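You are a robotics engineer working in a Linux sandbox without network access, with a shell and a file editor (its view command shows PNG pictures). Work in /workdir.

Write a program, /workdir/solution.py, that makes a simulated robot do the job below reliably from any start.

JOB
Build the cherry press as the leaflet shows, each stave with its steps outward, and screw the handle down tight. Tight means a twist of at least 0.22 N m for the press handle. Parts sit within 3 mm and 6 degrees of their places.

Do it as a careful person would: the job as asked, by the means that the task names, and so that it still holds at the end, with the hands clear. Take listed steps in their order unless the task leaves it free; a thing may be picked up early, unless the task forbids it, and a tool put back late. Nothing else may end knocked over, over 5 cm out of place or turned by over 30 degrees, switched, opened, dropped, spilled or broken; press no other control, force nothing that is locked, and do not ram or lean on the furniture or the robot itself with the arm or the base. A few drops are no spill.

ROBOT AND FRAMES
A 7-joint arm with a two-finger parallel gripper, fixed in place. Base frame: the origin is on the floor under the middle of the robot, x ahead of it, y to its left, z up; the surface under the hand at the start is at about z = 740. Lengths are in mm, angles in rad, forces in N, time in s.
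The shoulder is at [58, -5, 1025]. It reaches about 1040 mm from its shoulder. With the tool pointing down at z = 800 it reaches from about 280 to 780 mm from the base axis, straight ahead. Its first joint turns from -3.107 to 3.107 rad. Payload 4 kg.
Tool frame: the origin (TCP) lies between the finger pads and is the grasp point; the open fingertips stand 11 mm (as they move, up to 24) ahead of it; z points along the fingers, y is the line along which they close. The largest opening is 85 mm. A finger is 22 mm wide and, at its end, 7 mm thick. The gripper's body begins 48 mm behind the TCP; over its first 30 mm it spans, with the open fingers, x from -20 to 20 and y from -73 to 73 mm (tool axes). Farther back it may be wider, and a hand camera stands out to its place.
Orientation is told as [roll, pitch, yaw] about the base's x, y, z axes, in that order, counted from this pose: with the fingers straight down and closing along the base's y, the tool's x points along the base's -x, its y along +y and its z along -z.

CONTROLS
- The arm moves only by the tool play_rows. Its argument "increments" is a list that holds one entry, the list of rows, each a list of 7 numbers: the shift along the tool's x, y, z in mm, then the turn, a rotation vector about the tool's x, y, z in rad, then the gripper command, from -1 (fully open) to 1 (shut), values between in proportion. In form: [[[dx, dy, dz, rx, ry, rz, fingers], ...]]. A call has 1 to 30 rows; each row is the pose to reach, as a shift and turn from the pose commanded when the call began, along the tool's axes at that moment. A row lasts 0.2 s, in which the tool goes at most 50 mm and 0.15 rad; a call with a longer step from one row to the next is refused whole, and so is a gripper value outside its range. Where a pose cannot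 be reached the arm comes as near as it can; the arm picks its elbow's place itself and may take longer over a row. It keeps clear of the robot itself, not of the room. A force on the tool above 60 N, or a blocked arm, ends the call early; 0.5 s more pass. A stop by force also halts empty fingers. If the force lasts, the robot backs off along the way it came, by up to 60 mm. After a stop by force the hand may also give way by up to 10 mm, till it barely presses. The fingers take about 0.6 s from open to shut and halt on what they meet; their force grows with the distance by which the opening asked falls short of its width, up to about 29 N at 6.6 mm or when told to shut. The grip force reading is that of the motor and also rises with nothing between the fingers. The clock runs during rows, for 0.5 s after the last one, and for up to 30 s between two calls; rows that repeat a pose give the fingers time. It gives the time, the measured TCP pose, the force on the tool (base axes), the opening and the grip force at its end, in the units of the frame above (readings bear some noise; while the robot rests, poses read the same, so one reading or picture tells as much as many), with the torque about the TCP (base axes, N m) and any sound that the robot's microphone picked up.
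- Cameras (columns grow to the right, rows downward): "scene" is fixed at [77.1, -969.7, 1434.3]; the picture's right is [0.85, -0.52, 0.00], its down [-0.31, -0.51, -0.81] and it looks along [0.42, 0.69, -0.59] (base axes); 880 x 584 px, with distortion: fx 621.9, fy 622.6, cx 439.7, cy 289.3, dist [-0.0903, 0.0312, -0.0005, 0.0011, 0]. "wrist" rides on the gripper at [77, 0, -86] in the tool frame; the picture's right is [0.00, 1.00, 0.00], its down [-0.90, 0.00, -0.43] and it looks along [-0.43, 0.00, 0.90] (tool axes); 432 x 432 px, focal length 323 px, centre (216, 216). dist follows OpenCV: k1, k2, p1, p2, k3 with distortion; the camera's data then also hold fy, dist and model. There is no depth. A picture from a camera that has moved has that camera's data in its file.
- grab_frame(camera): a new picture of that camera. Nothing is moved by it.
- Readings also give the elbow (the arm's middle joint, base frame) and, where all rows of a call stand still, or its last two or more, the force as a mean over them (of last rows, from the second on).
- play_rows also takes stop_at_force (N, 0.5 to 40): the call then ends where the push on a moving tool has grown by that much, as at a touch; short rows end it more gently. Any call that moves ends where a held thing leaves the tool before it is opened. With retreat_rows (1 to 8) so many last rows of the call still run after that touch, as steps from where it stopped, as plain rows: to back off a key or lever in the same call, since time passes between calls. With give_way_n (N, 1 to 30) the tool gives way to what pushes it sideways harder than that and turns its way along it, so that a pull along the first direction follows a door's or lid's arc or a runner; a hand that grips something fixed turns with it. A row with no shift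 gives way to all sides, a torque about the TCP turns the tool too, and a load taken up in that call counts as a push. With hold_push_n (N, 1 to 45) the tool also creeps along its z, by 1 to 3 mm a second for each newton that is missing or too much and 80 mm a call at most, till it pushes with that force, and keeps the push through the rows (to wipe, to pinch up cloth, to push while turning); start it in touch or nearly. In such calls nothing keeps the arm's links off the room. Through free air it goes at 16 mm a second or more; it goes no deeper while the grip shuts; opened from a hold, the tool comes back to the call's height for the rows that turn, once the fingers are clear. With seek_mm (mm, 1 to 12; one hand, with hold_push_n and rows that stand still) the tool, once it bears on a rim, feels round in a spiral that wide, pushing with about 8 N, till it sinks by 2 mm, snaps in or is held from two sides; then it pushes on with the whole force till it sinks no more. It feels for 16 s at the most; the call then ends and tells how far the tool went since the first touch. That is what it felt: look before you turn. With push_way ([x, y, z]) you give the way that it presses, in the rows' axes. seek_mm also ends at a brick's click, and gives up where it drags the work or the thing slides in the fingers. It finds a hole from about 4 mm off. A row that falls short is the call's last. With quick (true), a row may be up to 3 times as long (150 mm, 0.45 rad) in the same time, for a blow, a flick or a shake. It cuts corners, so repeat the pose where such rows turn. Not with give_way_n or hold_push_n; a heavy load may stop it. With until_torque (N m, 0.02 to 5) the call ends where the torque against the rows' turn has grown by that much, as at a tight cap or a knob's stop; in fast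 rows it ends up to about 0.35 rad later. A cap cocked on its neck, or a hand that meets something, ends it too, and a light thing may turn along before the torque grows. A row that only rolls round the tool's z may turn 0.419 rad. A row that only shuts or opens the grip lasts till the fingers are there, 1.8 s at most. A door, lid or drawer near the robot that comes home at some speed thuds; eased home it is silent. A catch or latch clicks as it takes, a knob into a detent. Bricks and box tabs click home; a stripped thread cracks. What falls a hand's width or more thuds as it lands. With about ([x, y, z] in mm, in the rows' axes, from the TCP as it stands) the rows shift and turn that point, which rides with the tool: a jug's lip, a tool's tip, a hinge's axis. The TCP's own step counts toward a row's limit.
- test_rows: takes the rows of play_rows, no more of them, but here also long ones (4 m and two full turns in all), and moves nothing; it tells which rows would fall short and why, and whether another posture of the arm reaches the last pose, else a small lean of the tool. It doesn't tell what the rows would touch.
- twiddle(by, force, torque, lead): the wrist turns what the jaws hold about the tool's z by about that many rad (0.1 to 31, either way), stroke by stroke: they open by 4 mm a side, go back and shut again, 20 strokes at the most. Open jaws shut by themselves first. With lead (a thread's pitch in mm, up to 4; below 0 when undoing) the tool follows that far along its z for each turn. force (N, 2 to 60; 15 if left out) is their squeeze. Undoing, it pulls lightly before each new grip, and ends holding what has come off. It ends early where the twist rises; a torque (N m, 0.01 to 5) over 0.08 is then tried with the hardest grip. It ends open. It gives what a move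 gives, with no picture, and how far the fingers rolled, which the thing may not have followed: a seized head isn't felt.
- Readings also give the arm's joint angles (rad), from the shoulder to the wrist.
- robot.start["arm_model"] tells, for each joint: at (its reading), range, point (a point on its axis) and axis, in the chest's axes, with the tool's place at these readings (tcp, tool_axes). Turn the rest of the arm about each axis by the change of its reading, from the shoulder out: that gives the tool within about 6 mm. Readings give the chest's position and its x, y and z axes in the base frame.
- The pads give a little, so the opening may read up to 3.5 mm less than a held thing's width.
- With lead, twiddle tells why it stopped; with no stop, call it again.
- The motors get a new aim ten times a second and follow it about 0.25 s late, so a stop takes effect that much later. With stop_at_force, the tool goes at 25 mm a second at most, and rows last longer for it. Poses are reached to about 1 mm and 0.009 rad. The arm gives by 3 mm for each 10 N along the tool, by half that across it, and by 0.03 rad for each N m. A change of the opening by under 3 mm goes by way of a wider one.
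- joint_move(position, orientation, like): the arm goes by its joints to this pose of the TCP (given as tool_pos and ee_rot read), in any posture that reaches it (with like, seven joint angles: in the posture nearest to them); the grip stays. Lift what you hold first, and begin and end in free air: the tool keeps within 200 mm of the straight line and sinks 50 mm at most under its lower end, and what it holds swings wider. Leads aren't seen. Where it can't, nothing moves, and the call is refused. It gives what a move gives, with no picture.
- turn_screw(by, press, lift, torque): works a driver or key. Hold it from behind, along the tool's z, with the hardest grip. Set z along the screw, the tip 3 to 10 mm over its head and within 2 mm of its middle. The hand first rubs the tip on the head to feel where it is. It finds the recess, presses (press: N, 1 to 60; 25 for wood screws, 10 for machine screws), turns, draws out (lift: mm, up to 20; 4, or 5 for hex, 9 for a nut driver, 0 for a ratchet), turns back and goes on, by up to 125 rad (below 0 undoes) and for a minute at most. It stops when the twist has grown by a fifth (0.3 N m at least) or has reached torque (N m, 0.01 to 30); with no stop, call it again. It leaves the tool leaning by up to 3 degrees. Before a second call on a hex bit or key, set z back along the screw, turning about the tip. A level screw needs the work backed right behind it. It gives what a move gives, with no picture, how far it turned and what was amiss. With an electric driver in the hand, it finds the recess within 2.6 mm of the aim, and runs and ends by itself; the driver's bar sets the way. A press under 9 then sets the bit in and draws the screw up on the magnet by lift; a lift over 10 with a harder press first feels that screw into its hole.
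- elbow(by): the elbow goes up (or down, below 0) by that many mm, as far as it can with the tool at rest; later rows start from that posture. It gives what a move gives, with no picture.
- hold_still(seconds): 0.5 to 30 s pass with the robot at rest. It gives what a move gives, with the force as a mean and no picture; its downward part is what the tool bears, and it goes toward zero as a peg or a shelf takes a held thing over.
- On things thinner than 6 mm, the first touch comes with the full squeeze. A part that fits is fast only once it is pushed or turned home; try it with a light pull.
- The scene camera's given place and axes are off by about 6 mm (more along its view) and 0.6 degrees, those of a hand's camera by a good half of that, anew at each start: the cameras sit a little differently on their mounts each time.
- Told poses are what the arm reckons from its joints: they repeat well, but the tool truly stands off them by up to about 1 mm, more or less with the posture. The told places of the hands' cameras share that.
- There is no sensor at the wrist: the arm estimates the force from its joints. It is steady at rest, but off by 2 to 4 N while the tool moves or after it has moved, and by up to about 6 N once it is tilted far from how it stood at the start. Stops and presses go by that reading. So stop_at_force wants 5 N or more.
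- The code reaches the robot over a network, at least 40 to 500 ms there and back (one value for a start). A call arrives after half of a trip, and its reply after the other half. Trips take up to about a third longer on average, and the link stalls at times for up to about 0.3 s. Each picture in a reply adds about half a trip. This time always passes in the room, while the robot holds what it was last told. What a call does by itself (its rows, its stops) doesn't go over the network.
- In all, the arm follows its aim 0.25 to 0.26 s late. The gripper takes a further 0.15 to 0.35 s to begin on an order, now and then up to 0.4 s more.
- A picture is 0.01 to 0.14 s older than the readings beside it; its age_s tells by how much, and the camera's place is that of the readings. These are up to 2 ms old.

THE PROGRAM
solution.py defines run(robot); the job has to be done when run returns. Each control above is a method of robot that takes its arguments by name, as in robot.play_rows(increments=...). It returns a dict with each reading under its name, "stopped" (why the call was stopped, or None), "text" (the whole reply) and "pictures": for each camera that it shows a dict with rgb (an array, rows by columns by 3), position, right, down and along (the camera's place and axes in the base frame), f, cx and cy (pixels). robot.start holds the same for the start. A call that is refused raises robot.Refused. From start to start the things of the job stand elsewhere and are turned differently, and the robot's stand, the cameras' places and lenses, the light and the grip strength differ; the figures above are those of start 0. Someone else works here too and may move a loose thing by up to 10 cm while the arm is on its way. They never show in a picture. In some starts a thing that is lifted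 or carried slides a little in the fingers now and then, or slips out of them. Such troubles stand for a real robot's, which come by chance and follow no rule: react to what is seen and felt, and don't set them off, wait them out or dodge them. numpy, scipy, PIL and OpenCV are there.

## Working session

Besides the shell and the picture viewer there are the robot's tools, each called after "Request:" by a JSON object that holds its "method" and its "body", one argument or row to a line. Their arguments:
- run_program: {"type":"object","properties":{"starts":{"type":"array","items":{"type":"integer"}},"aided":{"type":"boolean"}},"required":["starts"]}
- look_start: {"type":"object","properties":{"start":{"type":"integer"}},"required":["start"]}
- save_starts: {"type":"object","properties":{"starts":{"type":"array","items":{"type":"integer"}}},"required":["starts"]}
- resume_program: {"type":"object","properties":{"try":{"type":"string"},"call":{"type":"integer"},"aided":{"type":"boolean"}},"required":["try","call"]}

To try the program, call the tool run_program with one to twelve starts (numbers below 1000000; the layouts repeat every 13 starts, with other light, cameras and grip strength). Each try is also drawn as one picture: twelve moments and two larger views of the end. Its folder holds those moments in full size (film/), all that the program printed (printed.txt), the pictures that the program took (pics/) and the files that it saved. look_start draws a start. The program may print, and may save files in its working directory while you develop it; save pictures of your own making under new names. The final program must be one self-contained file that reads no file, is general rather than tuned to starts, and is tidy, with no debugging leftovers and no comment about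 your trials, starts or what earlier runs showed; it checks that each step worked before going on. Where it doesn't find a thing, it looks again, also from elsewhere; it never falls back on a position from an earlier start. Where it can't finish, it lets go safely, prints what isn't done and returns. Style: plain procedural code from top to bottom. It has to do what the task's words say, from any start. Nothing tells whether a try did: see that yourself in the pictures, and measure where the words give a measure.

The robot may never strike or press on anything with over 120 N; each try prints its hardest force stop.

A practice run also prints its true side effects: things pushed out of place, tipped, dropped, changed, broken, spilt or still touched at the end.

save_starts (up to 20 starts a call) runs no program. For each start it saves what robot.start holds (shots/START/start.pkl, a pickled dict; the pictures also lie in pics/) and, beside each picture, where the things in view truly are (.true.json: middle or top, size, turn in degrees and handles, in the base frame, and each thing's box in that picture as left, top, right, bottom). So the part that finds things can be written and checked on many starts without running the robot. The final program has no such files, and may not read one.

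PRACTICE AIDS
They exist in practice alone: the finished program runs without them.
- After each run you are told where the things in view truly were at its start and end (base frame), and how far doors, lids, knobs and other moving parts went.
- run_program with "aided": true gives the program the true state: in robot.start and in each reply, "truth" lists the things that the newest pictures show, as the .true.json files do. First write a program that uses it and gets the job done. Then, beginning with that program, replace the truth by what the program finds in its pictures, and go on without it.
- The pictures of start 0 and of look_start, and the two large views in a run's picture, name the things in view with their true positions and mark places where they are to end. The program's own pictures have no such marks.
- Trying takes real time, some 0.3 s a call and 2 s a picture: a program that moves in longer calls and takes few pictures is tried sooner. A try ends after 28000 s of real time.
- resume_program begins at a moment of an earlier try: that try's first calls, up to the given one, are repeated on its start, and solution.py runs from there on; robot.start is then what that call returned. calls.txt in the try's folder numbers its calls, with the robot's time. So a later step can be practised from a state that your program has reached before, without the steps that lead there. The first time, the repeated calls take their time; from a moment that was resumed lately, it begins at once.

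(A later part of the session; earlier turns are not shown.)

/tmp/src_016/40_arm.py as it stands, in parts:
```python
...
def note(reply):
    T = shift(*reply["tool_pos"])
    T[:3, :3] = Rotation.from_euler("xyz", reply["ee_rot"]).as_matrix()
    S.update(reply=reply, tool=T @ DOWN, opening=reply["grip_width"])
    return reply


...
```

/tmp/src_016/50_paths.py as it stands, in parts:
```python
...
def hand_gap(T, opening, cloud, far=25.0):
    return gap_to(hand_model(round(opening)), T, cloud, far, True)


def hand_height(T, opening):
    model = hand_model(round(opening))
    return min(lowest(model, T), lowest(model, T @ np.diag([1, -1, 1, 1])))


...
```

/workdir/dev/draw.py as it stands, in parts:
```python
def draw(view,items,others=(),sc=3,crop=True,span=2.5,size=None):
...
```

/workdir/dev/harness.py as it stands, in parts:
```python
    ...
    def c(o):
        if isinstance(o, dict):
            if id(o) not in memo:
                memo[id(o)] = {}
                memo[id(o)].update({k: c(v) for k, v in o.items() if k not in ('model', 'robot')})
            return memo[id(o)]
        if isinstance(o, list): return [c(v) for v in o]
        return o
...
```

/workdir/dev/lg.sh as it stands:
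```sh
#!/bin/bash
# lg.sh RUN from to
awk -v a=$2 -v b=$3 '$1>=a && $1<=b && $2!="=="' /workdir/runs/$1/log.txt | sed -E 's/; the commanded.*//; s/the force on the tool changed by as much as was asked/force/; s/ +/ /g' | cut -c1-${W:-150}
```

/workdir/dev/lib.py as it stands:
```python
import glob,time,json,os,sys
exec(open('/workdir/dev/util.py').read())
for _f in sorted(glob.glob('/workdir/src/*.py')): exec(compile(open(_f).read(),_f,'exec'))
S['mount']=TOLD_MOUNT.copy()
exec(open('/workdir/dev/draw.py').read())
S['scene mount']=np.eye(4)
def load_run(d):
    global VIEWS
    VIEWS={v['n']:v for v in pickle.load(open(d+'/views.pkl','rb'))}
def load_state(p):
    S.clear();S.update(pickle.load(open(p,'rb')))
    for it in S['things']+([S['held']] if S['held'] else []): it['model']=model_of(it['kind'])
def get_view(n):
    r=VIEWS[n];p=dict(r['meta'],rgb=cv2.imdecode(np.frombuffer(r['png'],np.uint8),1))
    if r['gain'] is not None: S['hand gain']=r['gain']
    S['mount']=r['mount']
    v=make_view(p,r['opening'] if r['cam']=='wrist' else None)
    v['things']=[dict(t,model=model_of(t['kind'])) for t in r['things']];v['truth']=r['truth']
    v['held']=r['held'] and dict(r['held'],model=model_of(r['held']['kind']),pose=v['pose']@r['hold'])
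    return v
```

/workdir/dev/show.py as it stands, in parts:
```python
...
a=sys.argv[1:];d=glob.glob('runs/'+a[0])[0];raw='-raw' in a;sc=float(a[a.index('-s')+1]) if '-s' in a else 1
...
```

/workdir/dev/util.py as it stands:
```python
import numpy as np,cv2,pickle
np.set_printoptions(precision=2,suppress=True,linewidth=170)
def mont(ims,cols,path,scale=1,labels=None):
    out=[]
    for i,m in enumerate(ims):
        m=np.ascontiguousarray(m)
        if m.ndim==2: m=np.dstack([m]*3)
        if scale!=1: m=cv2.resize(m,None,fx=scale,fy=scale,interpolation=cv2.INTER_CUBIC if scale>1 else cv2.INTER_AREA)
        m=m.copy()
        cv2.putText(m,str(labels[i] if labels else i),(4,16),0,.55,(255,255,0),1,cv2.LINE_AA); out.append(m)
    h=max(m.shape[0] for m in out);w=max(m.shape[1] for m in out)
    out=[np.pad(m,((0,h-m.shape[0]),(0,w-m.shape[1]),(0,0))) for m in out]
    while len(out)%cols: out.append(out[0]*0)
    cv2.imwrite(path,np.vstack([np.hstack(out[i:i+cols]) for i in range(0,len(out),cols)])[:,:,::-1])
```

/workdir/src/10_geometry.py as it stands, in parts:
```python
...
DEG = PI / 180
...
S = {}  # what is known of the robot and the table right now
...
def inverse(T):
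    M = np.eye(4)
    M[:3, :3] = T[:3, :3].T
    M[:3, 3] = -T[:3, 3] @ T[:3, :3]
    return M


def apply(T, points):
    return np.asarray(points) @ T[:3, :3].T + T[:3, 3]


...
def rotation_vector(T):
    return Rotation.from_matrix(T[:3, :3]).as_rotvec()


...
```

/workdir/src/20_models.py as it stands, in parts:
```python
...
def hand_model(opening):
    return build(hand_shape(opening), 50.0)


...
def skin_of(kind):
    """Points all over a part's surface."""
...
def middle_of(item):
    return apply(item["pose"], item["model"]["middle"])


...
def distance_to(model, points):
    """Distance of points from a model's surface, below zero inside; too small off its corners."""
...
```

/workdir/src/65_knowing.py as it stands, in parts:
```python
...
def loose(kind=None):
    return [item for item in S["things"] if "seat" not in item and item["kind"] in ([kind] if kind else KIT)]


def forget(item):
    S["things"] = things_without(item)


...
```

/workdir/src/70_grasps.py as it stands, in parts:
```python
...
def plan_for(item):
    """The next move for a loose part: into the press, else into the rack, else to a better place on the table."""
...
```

```bash
cd /workdir && for r in 105 107 108 111 114; do echo == $r; grep -A7 "plan plunger" runs/016_start$r/log.txt | sed -E 's/; the commanded.*//; s/the force on the tool changed by as much as was asked/force/; s/ +/ /g' | cut -c1-130 | grep -E "plan|down"; done; cat dev/dry.py | head -60
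```

```text
== 105
812 plan plunger e0.86 at[ 700. -339. 790.] d[-1.3 -0.8 -0.1] tilt 0/0 (pan stem 2.28)
826 down -4 [ 0.5 -0.4 6.7] [-0.3, -0.6, 2.8] [0.19, 0.21, 0.2]
880 plan plunger e0.93 at[ 684. -191. 790.] d[-0.5 -0.5 0. ] tilt 0/0 (pan stem 2.23)
894 down -4 [0.4 0.5 8.1] [0.3, -0.8, 0.7] [0.2, 0.11, -0.01]
947 plan plunger e0.89 at[ 684. -190. 790.] d[-0.6 -0.2 -0. ] tilt 0/0 (pan stem 2.22)
961 down -4 [0.1 0.4 7.9] [-0.7, -0.3, 2.1] [0.19, 0.15, 0.21]
== 107
622 plan plunger e0.86 at[848. 18. 790.] d[ 0.9 -0.5 -0. ] tilt 0/0 (pan stem 4.63)
639 down -4 [ 0.2 -0. -0.1] [0.1, -1.5, 5.2] [0.04, -0.14, -0.2]
== 108
819 plan plunger e0.46 at[ 555. -559. 790.] d[-61. 29.1 -0.1] tilt 0/0 (pan stem 2.43)
829 plan plunger e0.72 at[ 616. -588. 790.] d[-0.1 0.4 -0.1] tilt 0/0 (pan stem 4.74)
844 down -4 [ 0.3 0.4 -0.5] [1.6, 1.7, 0.7] [-0.34, 0.22, -0.04]
== 111
1147 plan plunger e0.85 at[880. -20. 790.] d[0.3 0.4 0. ] tilt 0/0 (pan stem 4.66)
1162 down -4 [0.6 0.3 0.2] [-0.3, -0.9, 6.8] [-0.1, -0.11, 0.19]
== 114
1059 plan plunger e0.80 at[ 412. -479. 790.] d[ 0.5 0.3 -0. ] tilt 0/0 (pan stem 0.128)
1081 plan plunger e0.83 at[ 420. -481. 790.] d[-0.5 0.4 -0.1] tilt 0/0 (pan stem 0.126)
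1096 down -4 [ 0.5 -0. 8.5] [-2.2, 1.2, 3.7] [-0.13, -0.27, -0.18]
1152 plan plunger e0.84 at[ 508. -317. 790.] d[ 0.1 0.8 -0.1] tilt 0/0 (pan stem 0.102)
1167 down -4 [ 0.6 -0. 7. ] [-2.2, 1.6, 2.3] [-0.16, -0.17, -0.01]
1219 plan plunger e0.86 at[ 507. -318. 790.] d[ 0. -0. -0.] tilt 0/0 (pan stem 0.0976)
1233 down -4 [ 0.2 -0. 7.6] [-1.5, 1.3, 1.2] [-0.08, -0.04, 0.17]
1290 plan plunger e0.84 at[ 509. -318. 790.] d[-0.1 0.5 -0. ] tilt 0/0 (pan stem 0.0975)
1304 down -4 [ 0.2 -0.2 7.8] [-1.5, 0.1, 0.9] [0.07, -0.09, -0.13]
1356 plan plunger e0.83 at[ 507. -318. 790.] d[-0.7 0.2 -0. ] tilt 0/0 (pan stem 0.1)
1371 down -4 [ 0.1 -0.1 8.1] [-0.3, -0.5, 2.8] [0.03, -0.01, -0.23]
1423 plan plunger e0.81 at[ 508. -318. 789.] d[-0.3 0.1 -0.6] tilt 0/0 (pan stem 0.0992)
1439 down -4 [-0. 0.1 8.1] [-2.4, 0.8, 2.2] [-0.12, -0.21, 0.08]
# dry.py STATE [seed]: the whole job with a perfect kinematic robot and perfect sight
exec(open('/workdir/dev/lib.py').read())
np.set_printoptions(precision=0,suppress=True,linewidth=150)
load_state(sys.argv[1]);seed=int(sys.argv[2]) if len(sys.argv)>2 else 0
OUT=[];V=os.environ.get('V')
def report(*w):
    if V: print(*[('%s%s'%(x['kind'],middle_of(x)) if isinstance(x,dict) else x) for x in w])
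    if w[0]=='plan': OUT.append(w[1]['kind'][:2]+('>'+{None:'T','rack':'R','pan':'P'}[w[2][0]]+('%.0f'%w[2][2] if w[2][2]>8 else '') if w[2] else '>none%s'%middle_of(w[1])[:2]))
    elif w[0] in('no route','no entry','no way out','aside'): OUT.append('['+w[0]+']')
    elif w[0]=='push': OUT.append('[push %s]'%(w[1] and round(w[1][0])))
def _at(T):
    S['aim']=S['tool']=T;q=joints_for(T,.5)
    if q is None or joints_for(T,.12) is None: OUT.append('[REACH]')
    if q is not None: S['reply']['joint angles']=np.insert(q,2,0)
    return True
def play(poses,**o): return _at(poses[-1])
def swing_to(q): return _at(pose_for(q)[0])
def snapshot(): return dict(pose=S['tool'],opening=S['opening'])
def set_fingers(o): S['opening']=S.pop('expect') if o==0 and 'expect' in S else o
_pick=pick
def pick(item,g):
    S['expect']=g['way']['width'];r=_pick(item,g);S.pop('expect',0);return r
def refit(item,view,f): return dict(thing(item['kind'],item['pose']),edges=.9,colour=.9,merit=100)
def let_down(pose,*a): return _at(pose@inverse(S['in hand']))
def inspect(item):
    back_out(max(48,S['opening']));views=[]
    for slant in(20,35):
        v=look_at(landmarks(item),140+1.3*item['model']['radius'],slant,views,[item]);views+=[v] if v else []
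    if len(views)<2: OUT.append('[noview]')
    return item
def take_stock(*a): OUT.append('[survey]');return True
def screw_down(h): h['seat']=shift(z=194);h['pose']=S['pan']['pose']@shift(z=194);S['things'].append(h);S['held']=None;return True
if os.path.exists('dev/dry2.py'): exec(open('dev/dry2.py').read())
if seed:
    rng=np.random.default_rng(seed)
    for it in loose():
        for _ in range(200):
            c=middle_of(it)+np.r_[rng.uniform(-70,70,2),0];rests=RESTS.get(it['kind'],[UPRIGHT])
            P=laid(it['kind'],rests[0 if rng.random()<float(os.environ.get('UP',.75)) else rng.integers(len(rests))],c,rng.uniform(0,7))
            if inside_table(c)>35 and length((c-S['shoulder'])[:2])<920 and gap_to(it['model'],P,cloud_without(it),9)>3: it['pose']=P;break
t0=time.time();res='OK'
for kind in STEPS[len(built()):]:
    if not build_in(kind):
        res='FAIL '+kind;pickle.dump(S,open('/tmp/dry_%s_%d.pkl'%(sys.argv[1].split('/')[-1][:-4],seed),'wb'));break
print(sys.argv[1].split('/')[-1],seed,res,'%.0fs'%(time.time()-t0),' '.join(OUT).replace('st>R st>P','ok')[:int(os.environ.get('W',330))])
```

```bash
cd /workdir && ls runs/016_start112/state_05* runs/016_start112/state_06*; cat > /tmp/d1.py <<'EOF'
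exec(open('/workdir/dev/lib.py').read())
np.set_printoptions(precision=1,suppress=True,linewidth=160)
d='runs/016_start112';load_run(d);load_state(d+'/state_0563.pkl')
v=get_view(574);S['things']=v['things'];S['pan']=[t for t in S['things'] if t['kind']=='pan'][0];S['rack']=[t for t in S['things'] if t['kind']=='rack'][0]
it=loose('narrow hoop')[0];print(it['pose'])
p=plan_for(it);print(p['cost'],p['goal']['pose'],p['grasp']['hold'],p['grasp']['tool'],hand_height(p['grasp']['tool'],6.8))
for n in (578,581,583,586): print(n,VIEWS[n]['hold'])
S.update({'held':it,'way':p['grasp']['way'],'in hand':VIEWS[581]['hold']});forget(it)
T=p['goal']['pose']@inverse(S['in hand']);print(hand_height(T,6.8))
EOF
OMP_NUM_THREADS=1 python3 /tmp/d1.py
```

```text
runs/016_start112/state_0500.pkl
runs/016_start112/state_0532.pkl
runs/016_start112/state_0563.pkl
runs/016_start112/state_0589.pkl
runs/016_start112/state_0614.pkl
runs/016_start112/state_0638.pkl
runs/016_start112/state_0662.pkl
runs/016_start112/state_0693.pkl
[[ -0.7  -0.7  -0.  724.4]
 [  0.7  -0.7  -0.  238.6]
 [  0.   -0.    1.  740. ]
 [  0.    0.    0.    1. ]]
2.864888967580025 [[ -0.5  -0.9   0.  725. ]
 [  0.9  -0.5   0.  160. ]
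 [  0.    0.    1.  740. ]
 [  0.    0.    0.    1. ]] [[-1.  -0.   0.  76.5]
 [-0.   1.  -0.   0. ]
 [-0.   0.  -1.  26.5]
 [ 0.   0.   0.   1. ]] [[  0.7  -0.7   0.  671.5]
 [ -0.7  -0.7   0.  293.9]
 [  0.   -0.   -1.  766.5]
 [  0.    0.    0.    1. ]] 2.0484510143993475
578 [[-1.   0.  -0.  77.2]
 [ 0.   1.   0.  -0.5]
 [ 0.   0.  -1.  26.4]
 [ 0.   0.   0.   1. ]]
581 [[-1.   0.   0.  78.9]
 [ 0.   1.  -0.   0. ]
 [-0.  -0.  -1.  26. ]
 [ 0.   0.   0.   1. ]]
583 [[-1.   0.   0.  79. ]
 [ 0.   1.  -0.   0.1]
 [-0.  -0.  -1.  26. ]
 [ 0.   0.   0.   1. ]]
586 [[-1.   0.   0.  78.9]
 [ 0.   1.  -0.   0.1]
 [-0.  -0.  -1.  26.1]
 [ 0.   0.   0.   1. ]]
-1.2713434969384707
```

```bash
cd /workdir && cat dev/slides.py; cat > /tmp/d2.py <<'EOF'
exec(open('/workdir/dev/lib.py').read())
load_run('runs/016_start112')
for t in VIEWS[581]['truth'][:30]:
    if 'hoop' in t['name'] or 'stave' in t['name']: print(t)
EOF
OMP_NUM_THREADS=1 python3 /tmp/d2.py | head -4
```

```text
# true shifts of held parts between successive views
exec(open('/workdir/dev/lib.py').read())
np.set_printoptions(precision=0,suppress=True,linewidth=160)
for d in [x for a in sys.argv[1:] for x in sorted(glob.glob('runs/'+a))]:
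    load_run(d);prev=None;L=[l.split() for l in open(d+'/log.txt')]
    plans=[(int(w[0]),w[-2]) for w in L if len(w)>1 and w[1]=='plan'];downs={int(w[0])+1 for w in L if len(w)>1 and w[1]=='down'};out=[]
    for n,r in sorted(VIEWS.items()):
        if not r['held']: prev=None;continue
        m=r['meta'];T=frame(m['right'],m['down'],m['along'],m['position'])@inverse(TOLD_MOUNT);kind=r['held']['kind'];est=apply(T@r['hold'],model_of(kind)['middle'])
        c=[t for t in r['truth'] if NAMES.get(t['name'])==kind]
        if not c: continue
        t=min(c,key=lambda t:length(t['centre']-est));loc=apply(inverse(T),t['centre']);first=prev is None
        if first: prev=apply(r['hold'],model_of(kind)['middle']);h0=r['hold']
        if length(loc-prev)>3: out.append('%d%s%s %s/%s tool%s z%.0f tilt%.0f/%d op%.0f'%(n,'F'*first,'D'*(n in downs),kind[:2],[p for k,p in plans if k<n][-1],loc-prev,(T[:3,:3]@(loc-prev))[2],tilt_of(T@h0)/DEG,t['tilt'],r['opening']))
        prev=loc
    print(d[5:],'; '.join(out).replace('.','').replace('  ',' '))
{'name': 'oak stave', 'centre': [532.0, 448.0, 845.0], 'size': [34.0, 18.0, 107.0], 'yaw': 11.0, 'tilt': 0, 'foot_top_z': [791.0, 898.0]}
{'name': 'oak stave', 'centre': [589.0, 360.0, 845.0], 'size': [34.0, 18.0, 107.0], 'yaw': -124.0, 'tilt': 0, 'foot_top_z': [791.0, 898.0]}
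{'name': 'oak stave', 'centre': [487.0, 382.0, 845.0], 'size': [34.0, 18.0, 107.0], 'yaw': 101.0, 'tilt': 0, 'foot_top_z': [791.0, 898.0]}
{'name': 'oak stave', 'centre': [575.0, 439.0, 845.0], 'size': [34.0, 18.0, 107.0], 'yaw': -35.0, 'tilt': 0, 'foot_top_z': [791.0, 898.0]}
```

```bash
cd /workdir && W=125 dev/lg.sh 016_start109 305 400 | head -60; echo; W=125 dev/lg.sh 016_start113 440 520 | head -40
```

```text
305 pregrasp 0.729 0.931 [-0.7 -0. 0. ]
309 hold 0.628 [-0.4 -0.1 -1.4] [ 0.2 0.1 -0. ] 9.9
313 hold 0.699 [ 0. -0.1 0.5] [0.1 0.5 0.1] 9.9
313 fixture 0.758 [ 0.3 -0.1 0.6] [-0. 0.2 0.1]
315 hold 0.706 [ 0. -0. -0.] [ 0. -0. 0.] 9.9
315 fixture 0.767 [ 0.2 -0.2 0.8] [-0. 0.2 0.1]
317 down -4 [-0.4 0.3 0.4] [-0.8, 1.2, 7.2] [0.16, 0.32, -0.04]
318 hold 0.656 [ 0.1 -0. -0.2] [-0. -0.2 -0.1] 9.9
322 left stave e0.65 at[ 349. -439. 846.] d[-0.6 0.1 0.5] tilt 0/0 [ 0.5 -0.2 1. ] [ 0.2 0.3 -1. ] True
331 plan stave e0.89 at[ 574. -451. 751.] d[-0.9 -0.6 1.6] tilt 90/90 (rack width 7.11)
335 pregrasp 0.876 0.963 [-1.2 0.4 -0. ]
339 hold 0.894 [ 0. -0.2 1.1] [-0. 0.2 -0.1] 33.9
343 hold 0.68 [-0.1 -0.1 0.4] [ 0. 0.4 -0.2] 33.9
343 fixture 0.891 [-1.4 -1.1 1.1] [-0.1 0. -0.3]
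345 hold 0.673 [-0.1 -0.2 0.1] [ 0. -0. -0.2] 33.9
345 fixture 0.907 [-2.2 -1.8 0.6] [-0.1 -0. -0.4]
347 ! play_rows stopped in row 5: force
347 down -4 [ 0.1 -0.3 12.4] [-1.9, 1.2, -0.5] [0.11, 0.24, 0.15]
348 hold 0.681 [ 0.1 -0.2 0. ] [-0. -0.2 -0.2] 33.9
348 high 12.2
352 hold 0.679 [-0.1 -0.1 -0.1] [ 0. 0.4 -0.1] 33.9
352 fixture 0.899 [-0.3 -0.1 0.2] [-0. 0. 0.]
354 hold 0.695 [-0. -0.2 0.1] [ 0. -0.2 -0.1] 33.9
354 fixture 0.901 [-0.7 -0.2 0.2] [-0. -0. 0.]
356 ! play_rows stopped in row 5: force
356 down -4 [ 0.5 0.4 12.8] [-1.4, 1.3, -0.7] [0.21, 0.09, 0.02]
357 hold 0.682 [ 0. -0.2 0.1] [ 0. -0.2 -0.1] 33.9
357 high 12.7
361 hold 0.679 [-0. -0.1 -0.2] [ 0. 0.4 -0.1] 33.9
361 fixture 0.898 [-0.1 -0.1 0.1] [-0. 0. 0.]
363 hold 0.681 [-0. -0.1 0.1] [ 0. -0.1 -0.1] 33.9
363 fixture 0.902 [-0.4 -0.3 0.2] [-0. -0. 0.]
365 ! play_rows stopped in row 5: force
365 down -4 [-0.4 0.1 13. ] [-0.8, 0.6, -0.5] [0.04, 0.16, -0.03]
366 hold 0.697 [ 0. -0.2 0.1] [ 0. -0.2 -0.1] 33.9
366 high 12.5
370 hold 0.656 [ 0. -0.1 -0.2] [ 0. 0.3 -0.1] 33.9
370 fixture 0.9 [ 0.1 0.1 -0.1] [ 0. -0. 0.]
372 hold 0.681 [-0. -0.1 0.1] [ 0. -0.2 -0.1] 33.9
372 fixture 0.905 [ 0.1 0.2 -0.1] [-0. -0. -0.]
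374 ! play_rows stopped in row 5: force
374 down -4 [-0.6 -0.4 12.8] [-1.9, 0.7, 0.4] [0.3, 0.06, 0.02]
375 hold 0.681 [-0. -0.2 0.3] [ 0. -0.5 -0.2] 33.9
375 high 13.1
379 hold 0.668 [ 0. -0.1 -0.4] [ 0. 0.7 -0.1] 33.9
379 fixture 0.9 [0. 0. 0.] [-0. -0. -0.]
381 hold 0.684 [-0.1 -0.1 0.1] [ 0. -0. -0.1] 33.9
381 fixture 0.895 [ 0. -0.4 0.1] [-0. -0. -0.]
383 ! play_rows stopped in row 5: force
383 down -4 [ 0.2 0.2 12.9] [-2.3, 0.5, -0.6] [0.27, 0.17, 0.25]
384 hold 0.694 [-0. -0.2 0.3] [ 0. -0.6 -0.1] 33.9
384 high 13
388 hold 0.656 [ 0.1 -0.1 -0.4] [ 0. 0.6 -0.1] 33.9
388 fixture 0.9 [ 0.2 0.1 -0.1] [ 0. -0. 0.1]
390 hold 0.266 [-1.5 -0.1 0.3] [ 0. 4.3 -0.1] 23.2
390 aside
391 ! play_rows stopped in row 1: the held thing left the tool
391 no entry False
398 recover stave [ 498.2 -231.3 837.6] stave e0.81 at[ 461. -268. 763.] d[-0.6 -0.4 1.5] tilt 103/103

445 again stave e0.10 at[420. 706. 747.] d[15.8 -6.7 -2. ] tilt 95/90 stave e0.86 at[405. 712. 749.] d[ 0.7 -0.6 -0. ] tilt 9
445 plan stave e0.86 at[405. 712. 749.] d[ 0.7 -0.6 -0. ] tilt 90/90 None
445 push (1.01 [-0.6 -0.8 0. ] 40)
458 plan stave e0.88 at[382. 681. 749.] d[-0.1 -0.1 -0. ] tilt 90/90 None
458 push (0.609 [-0. -1. 0.] 20)
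471 plan stave e0.89 at[280. 537. 749.] d[-0.7 -0.1 0. ] tilt 90/90 (None width 13.6)
476 pregrasp 0.902 0.95 [-0.3 -0.1 -0. ]
477 ! play_rows stopped in row 11: force
484 plan stave e0.90 at[378. 668. 749.] d[-0.4 -0.9 -0. ] tilt 90/90 (None width 7.88)
489 pregrasp 0.878 0.976 [0.4 0.1 0. ]
491 ! play_rows stopped in row 2: the held thing left the tool
491 bad grip 0 34
498 plan stave e0.90 at[281. 537. 749.] d[-0.5 -0.1 -0. ] tilt 90/90 (None width 13.6)
503 pregrasp 0.903 0.965 [-0. -0.2 -0. ]
504 ! play_rows stopped in row 11: force
511 plan stave e0.82 at[373. 663. 749.] d[-0.5 0.2 -0. ] tilt 90/90 (None width 8.11)
515 pregrasp 0.844 0.985 [ 0.3 -0.2 0. ]
519 hold 0.894 [ 0.4 -0. -0.7] [-0. -0.4 0.1] 33.9
```

```bash
cd /workdir && cat dev/show.py; OMP_NUM_THREADS=1 python3 dev/show.py runs/016_start109 343 348 384 && cp v/a.png v/b.png; OMP_NUM_THREADS=1 python3 dev/show.py runs/016_start113 471 476 489
```

```text
# show.py RUN n n n ... [-raw] [-s scale]
exec(open('/workdir/dev/lib.py').read())
a=sys.argv[1:];d=glob.glob('runs/'+a[0])[0];raw='-raw' in a;sc=float(a[a.index('-s')+1]) if '-s' in a else 1
ns=[int(x) for x in a[1:a.index('-s') if '-s' in a else None] if x.isdigit()]
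load_run(d);load_state(sorted(glob.glob(d+'/state_*'))[-1])
ims=[];ns=[min(VIEWS,key=lambda k:abs(k-n)) for n in ns]
for n in ns:
    v=get_view(n); its=v['things']+([v['held']] if v['held'] else [])
    ims.append(draw(v,[] if raw else its,crop=False,sc=sc))
mont(ims,min(len(ims),3 if len(ims) in(5,6,9) else 4),'v/a.png',labels=ns)Traceback (most recent call last):
  File "/workdir/dev/show.py", line 3, in <module>
    a=sys.argv[1:];d=glob.glob('runs/'+a[0])[0];raw='-raw' in a;sc=float(a[a.index('-s')+1]) if '-s' in a else 1
                     ~~~~~~~~~~~~~~~~~~~~~~~^^^
IndexError: list index out of range
Traceback (most recent call last):
  File "/workdir/dev/show.py", line 3, in <module>
    a=sys.argv[1:];d=glob.glob('runs/'+a[0])[0];raw='-raw' in a;sc=float(a[a.index('-s')+1]) if '-s' in a else 1
                     ~~~~~~~~~~~~~~~~~~~~~~~^^^
IndexError: list index out of range
```

View /workdir/v/b.png

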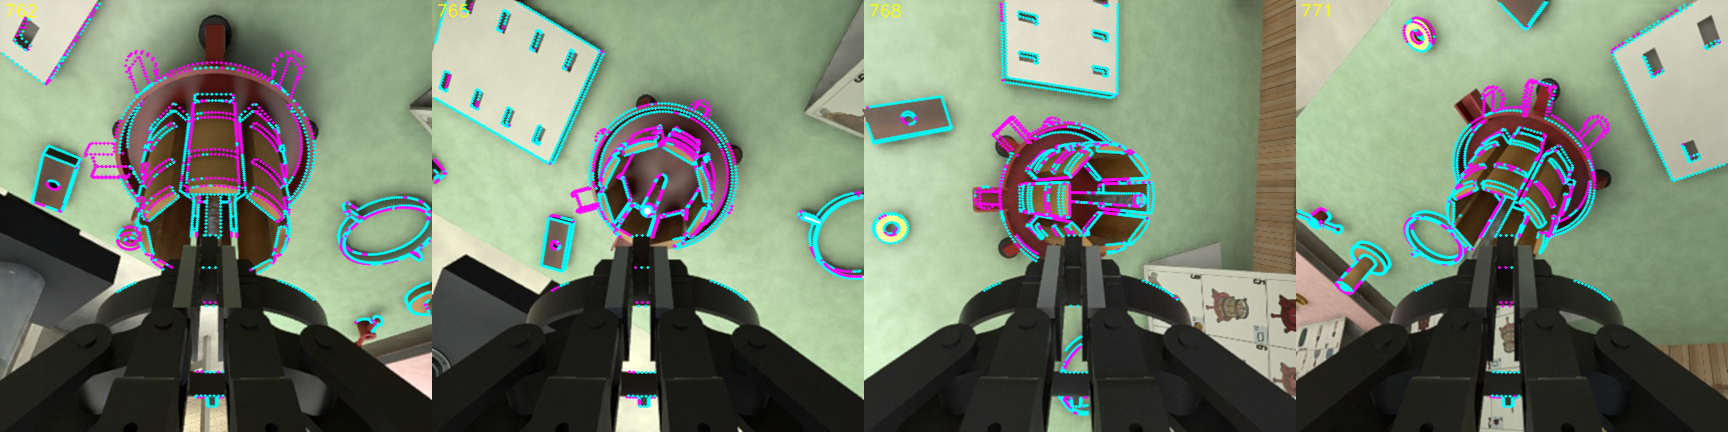

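View /workdir/v/a.png

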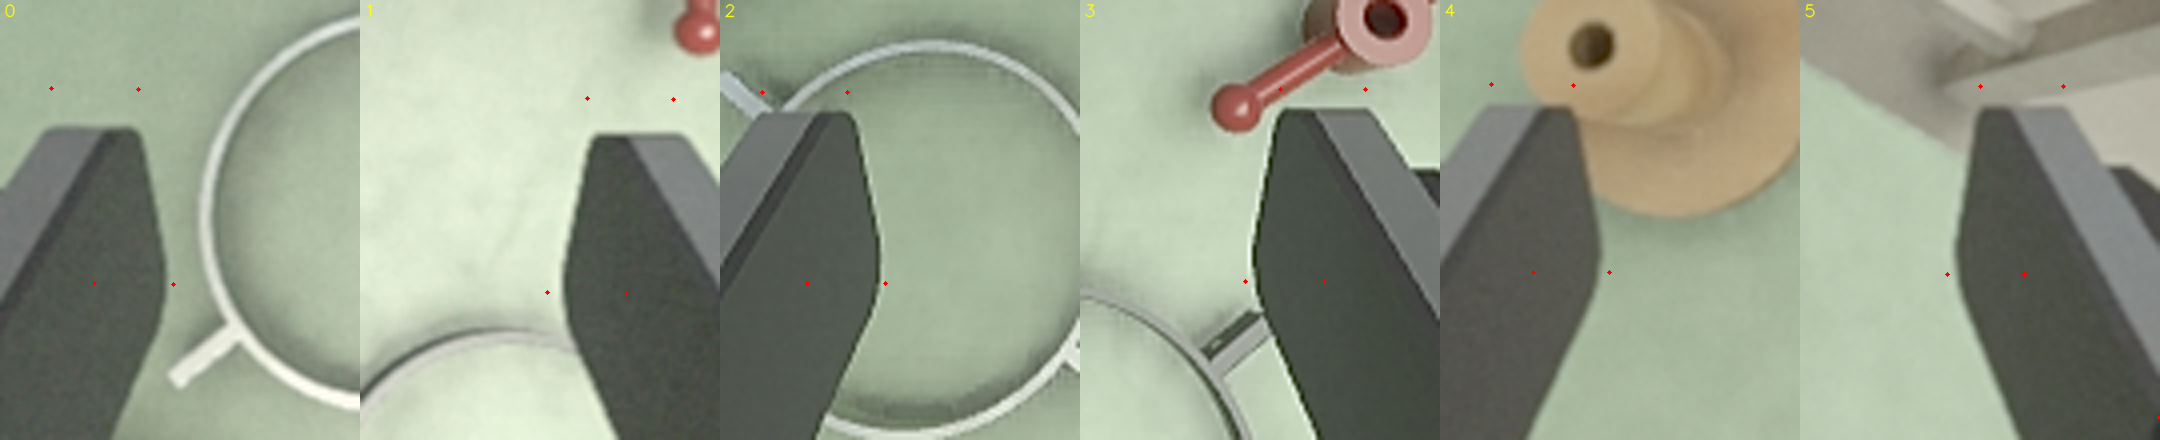

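```bash
cd /workdir && export OMP_NUM_THREADS=1; python3 dev/show.py 016_start109 343 348 384 && cp v/a.png v/b.png;  python3 dev/show.py 016_start113 471 476 489; python3 -c "
import cv2,numpy as np
cv2.imwrite('v/a.png',np.vstack([cv2.imread('v/b.png'),cv2.imread('v/a.png')]))"
```

```text
(no output)
```

View /workdir/v/a.png

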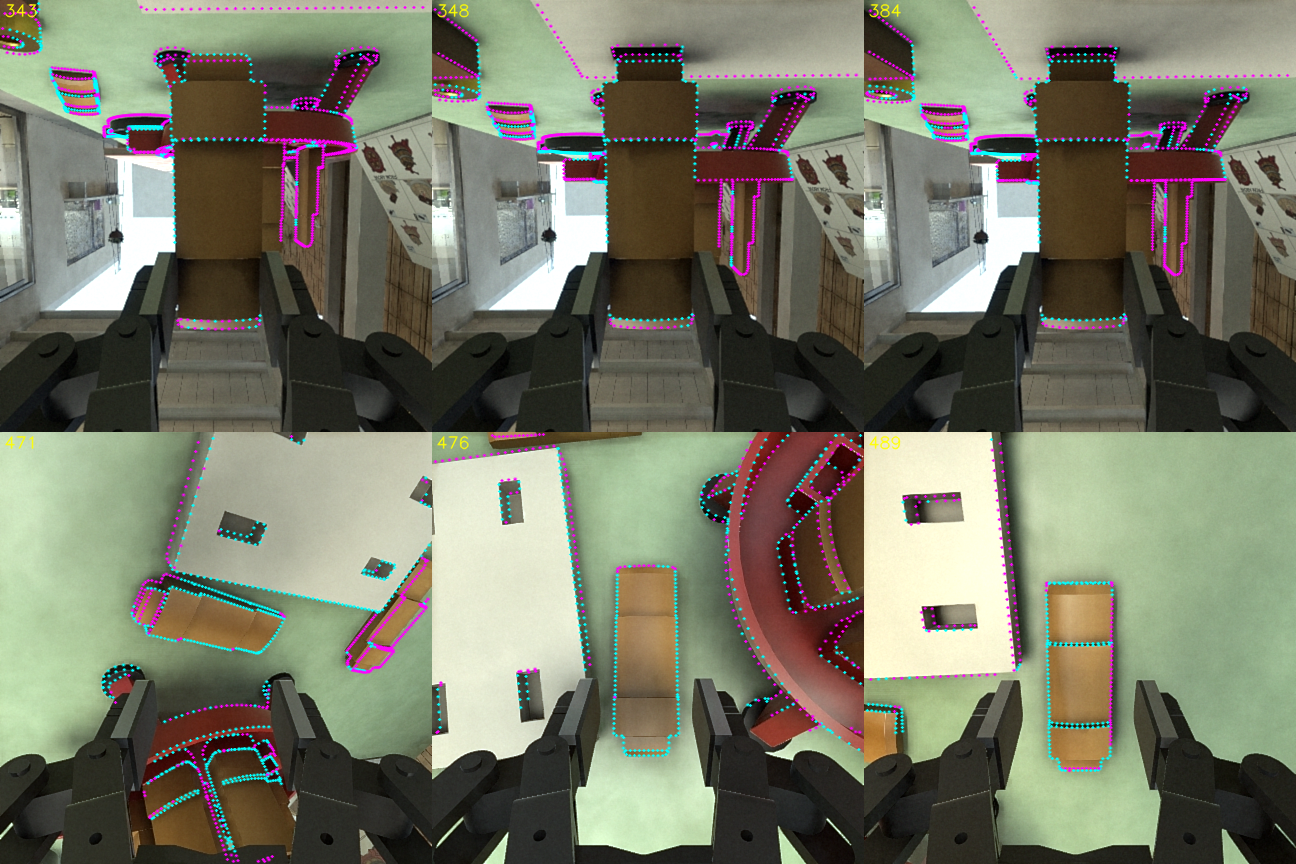

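```bash
cd /workdir && ls -t /tmp/*.py | head; cat > /tmp/d3.py <<'EOF'
exec(open('/workdir/dev/lib.py').read())
np.set_printoptions(precision=1,suppress=True,linewidth=160)
d='runs/016_start113';load_run(d);load_state(d+'/state_0465.pkl' if os.path.exists(d+'/state_0465.pkl') else sorted(glob.glob(d+'/state_04*'))[-3])
C={c[0]:c for c in pickle.load(open(d+'/calls.pkl','rb'))}
for n in (477,504):
    v=get_view(n-1);S['things']=v['things']
    r=C[n][3];note(r);print(len(C[n][2]['increments'][0]),r['force'],C[n-2][3]['force'],r['moment'],S['tool'][:3,3],S['tool'][:3,2],S['opening'],'height',hand_height(S['tool'],S['opening']))
    for t in S['things']:
        g=hand_gap(S['tool'],S['opening'],apply(t['pose'],skin_of(t['kind'])))
        if g<12:
            m=hand_model(round(S['opening']));P=apply(inverse(S['tool'])@t['pose'],skin_of(t['kind']));Q=P.copy();Q[:,1]=abs(Q[:,1]);print(t['kind'],g,P[distance_to(m,Q).argmin()])
    print([ (t['name'],t['centre']) for t in v['truth'] if 'rack' in t['name'] or 'pan' in t['name']],[(middle_of(t)) for t in v['things'] if t['kind'] in('rack','pan')])
EOF
OMP_NUM_THREADS=1 python3 /tmp/d3.py
```

```text
/tmp/d2.py
/tmp/d1.py
/tmp/e1.py
/tmp/g.py
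/tmp/e6.py
/tmp/f.py
/tmp/e5.py
/tmp/e4.py
/tmp/c.py
/tmp/all.py
11 [0.4, 0.1, 0.4] [-1.5, 0.8, -0.1] [-0.19, -0.2, 0.22] [262.9 524.8 775.1] [ 0.4  0.3 -0.8] 39.5 height 10.07095183441129
pan 4.068283 [ 18.1  55.1 -25.1]
rack 2.065874 [-11.7 -29.6  13.1]
stave 2.3190365 [-12.4  17.7  15. ]
[('cherry press pan', [379.0, 450.0, 844.0])] [array([379.1, 450. , 844. ]), array([212.8, 665.3, 748.9])]
11 [-0.7, 1.0, 3.4] [-1.1, 0.3, -0.5] [-0.56, -0.13, 0.06] [263.  525.1 775.2] [ 0.4  0.3 -0.8] 39.5 height 10.1270858454875
pan 3.586275 [ 17.6  55.2 -25.4]
rack 1.8743763 [-11.8 -29.4  13.2]
stave 1.8913059 [-6.9 18.1 24.4]
[('cherry press pan', [379.0, 450.0, 844.0])] [array([379.1, 450. , 844. ]), array([212.8, 665.3, 748.9])]
```

```bash
cd /workdir && head -50 /tmp/f.py; ls /tmp/*.pkl | head -20
```

```text
exec(open('/workdir/dev/lib.py').read())
np.set_printoptions(precision=2,suppress=True,linewidth=160)
M={}
for d in sorted(glob.glob('runs/016_*')):
    load_run(d);st=sorted(glob.glob(d+'/state_*'))[0];load_state(st);m=S['mount']
    V=[get_view(n) for n in sorted(VIEWS)[1:] if n<=int(st[-8:-4])];m0=S['mount'];p0=S['pan']['pose']
    look_around=lambda *a,**k:V[-5:]
    calibrate(V[:-5]);M[d]=S['mount']
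    print(d[5:],'pre',m0[:3,3]-m[:3,3],'new',S['mount'][:3,3]-m[:3,3],rotation_vector(S['mount']@inverse(m))/DEG,S['pan']['pose'][:2,3]-p0[:2,3])
pickle.dump(M,open('/tmp/mounts.pkl','wb'))
/tmp/dry_L10_0.pkl
/tmp/dry_L1_0.pkl
/tmp/dry_L3_0.pkl
/tmp/mounts.pkl
/tmp/pix.pkl
```

```bash
cd /workdir; grep -n "rule_for_plunger\|-95, -46" src/*.py; cat > /tmp/d4.py <<'EOF'
exec(open('/workdir/dev/lib.py').read())
np.set_printoptions(precision=2,suppress=True,linewidth=160)
M=pickle.load(open('/tmp/mounts.pkl','rb'))
d='runs/016_start109';load_run(d);load_state(sorted(glob.glob(d+'/state_*'))[0]);ims=[]
for n in (343,348):
    v=get_view(n);m=S['mount'];S['mount']=M[d];print(M[d][:3,3]-m[:3,3],rotation_vector(M[d]@inverse(m))/DEG)
    th=get_view(343)['things'];S['mount']=M[d]
    ims.append(draw(v,th+[v['held']],crop=False,sc=2))
    print([(t['name'],t['centre'],t['yaw']) for t in v['truth'] if 'pan' in t['name'] or 'rack' in t['name']],[middle_of(t) for t in th if t['kind'] in ('pan','rack')], v['pose'][:3,2])
mont(ims,2,'v/a.png')
EOF
OMP_NUM_THREADS=1 python3 /tmp/d4.py
```

```text
src/20_models.py:120:    rest = [box(-22, 22, -44, 44, -95, -46), lathe([(40, -84), (50, -105), (52, -330)], 12),
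src/70_grasps.py:232:def rule_for_plunger(way, hold, lean):
src/70_grasps.py:303:    rule = {"plunger": rule_for_plunger, "handle": rule_for_handle}.get(kind, rule_for_spindle)
[0.51 0.31 0.44] [ 0.05 -0.11 -0.01]
[('cherry press pan', [381.0, -388.0, 844.0], -135.0)] [array([ 379.92, -389.05,  844.  ]), array([ 593.62, -213.58,  748.9 ])] [-0.66 -0.67 -0.34]
[0.51 0.31 0.44] [ 0.05 -0.11 -0.01]
[('cherry press pan', [381.0, -388.0, 844.0], -135.0)] [array([ 379.92, -389.05,  844.  ]), array([ 593.62, -213.58,  748.9 ])] [-0.67 -0.67 -0.33]
```

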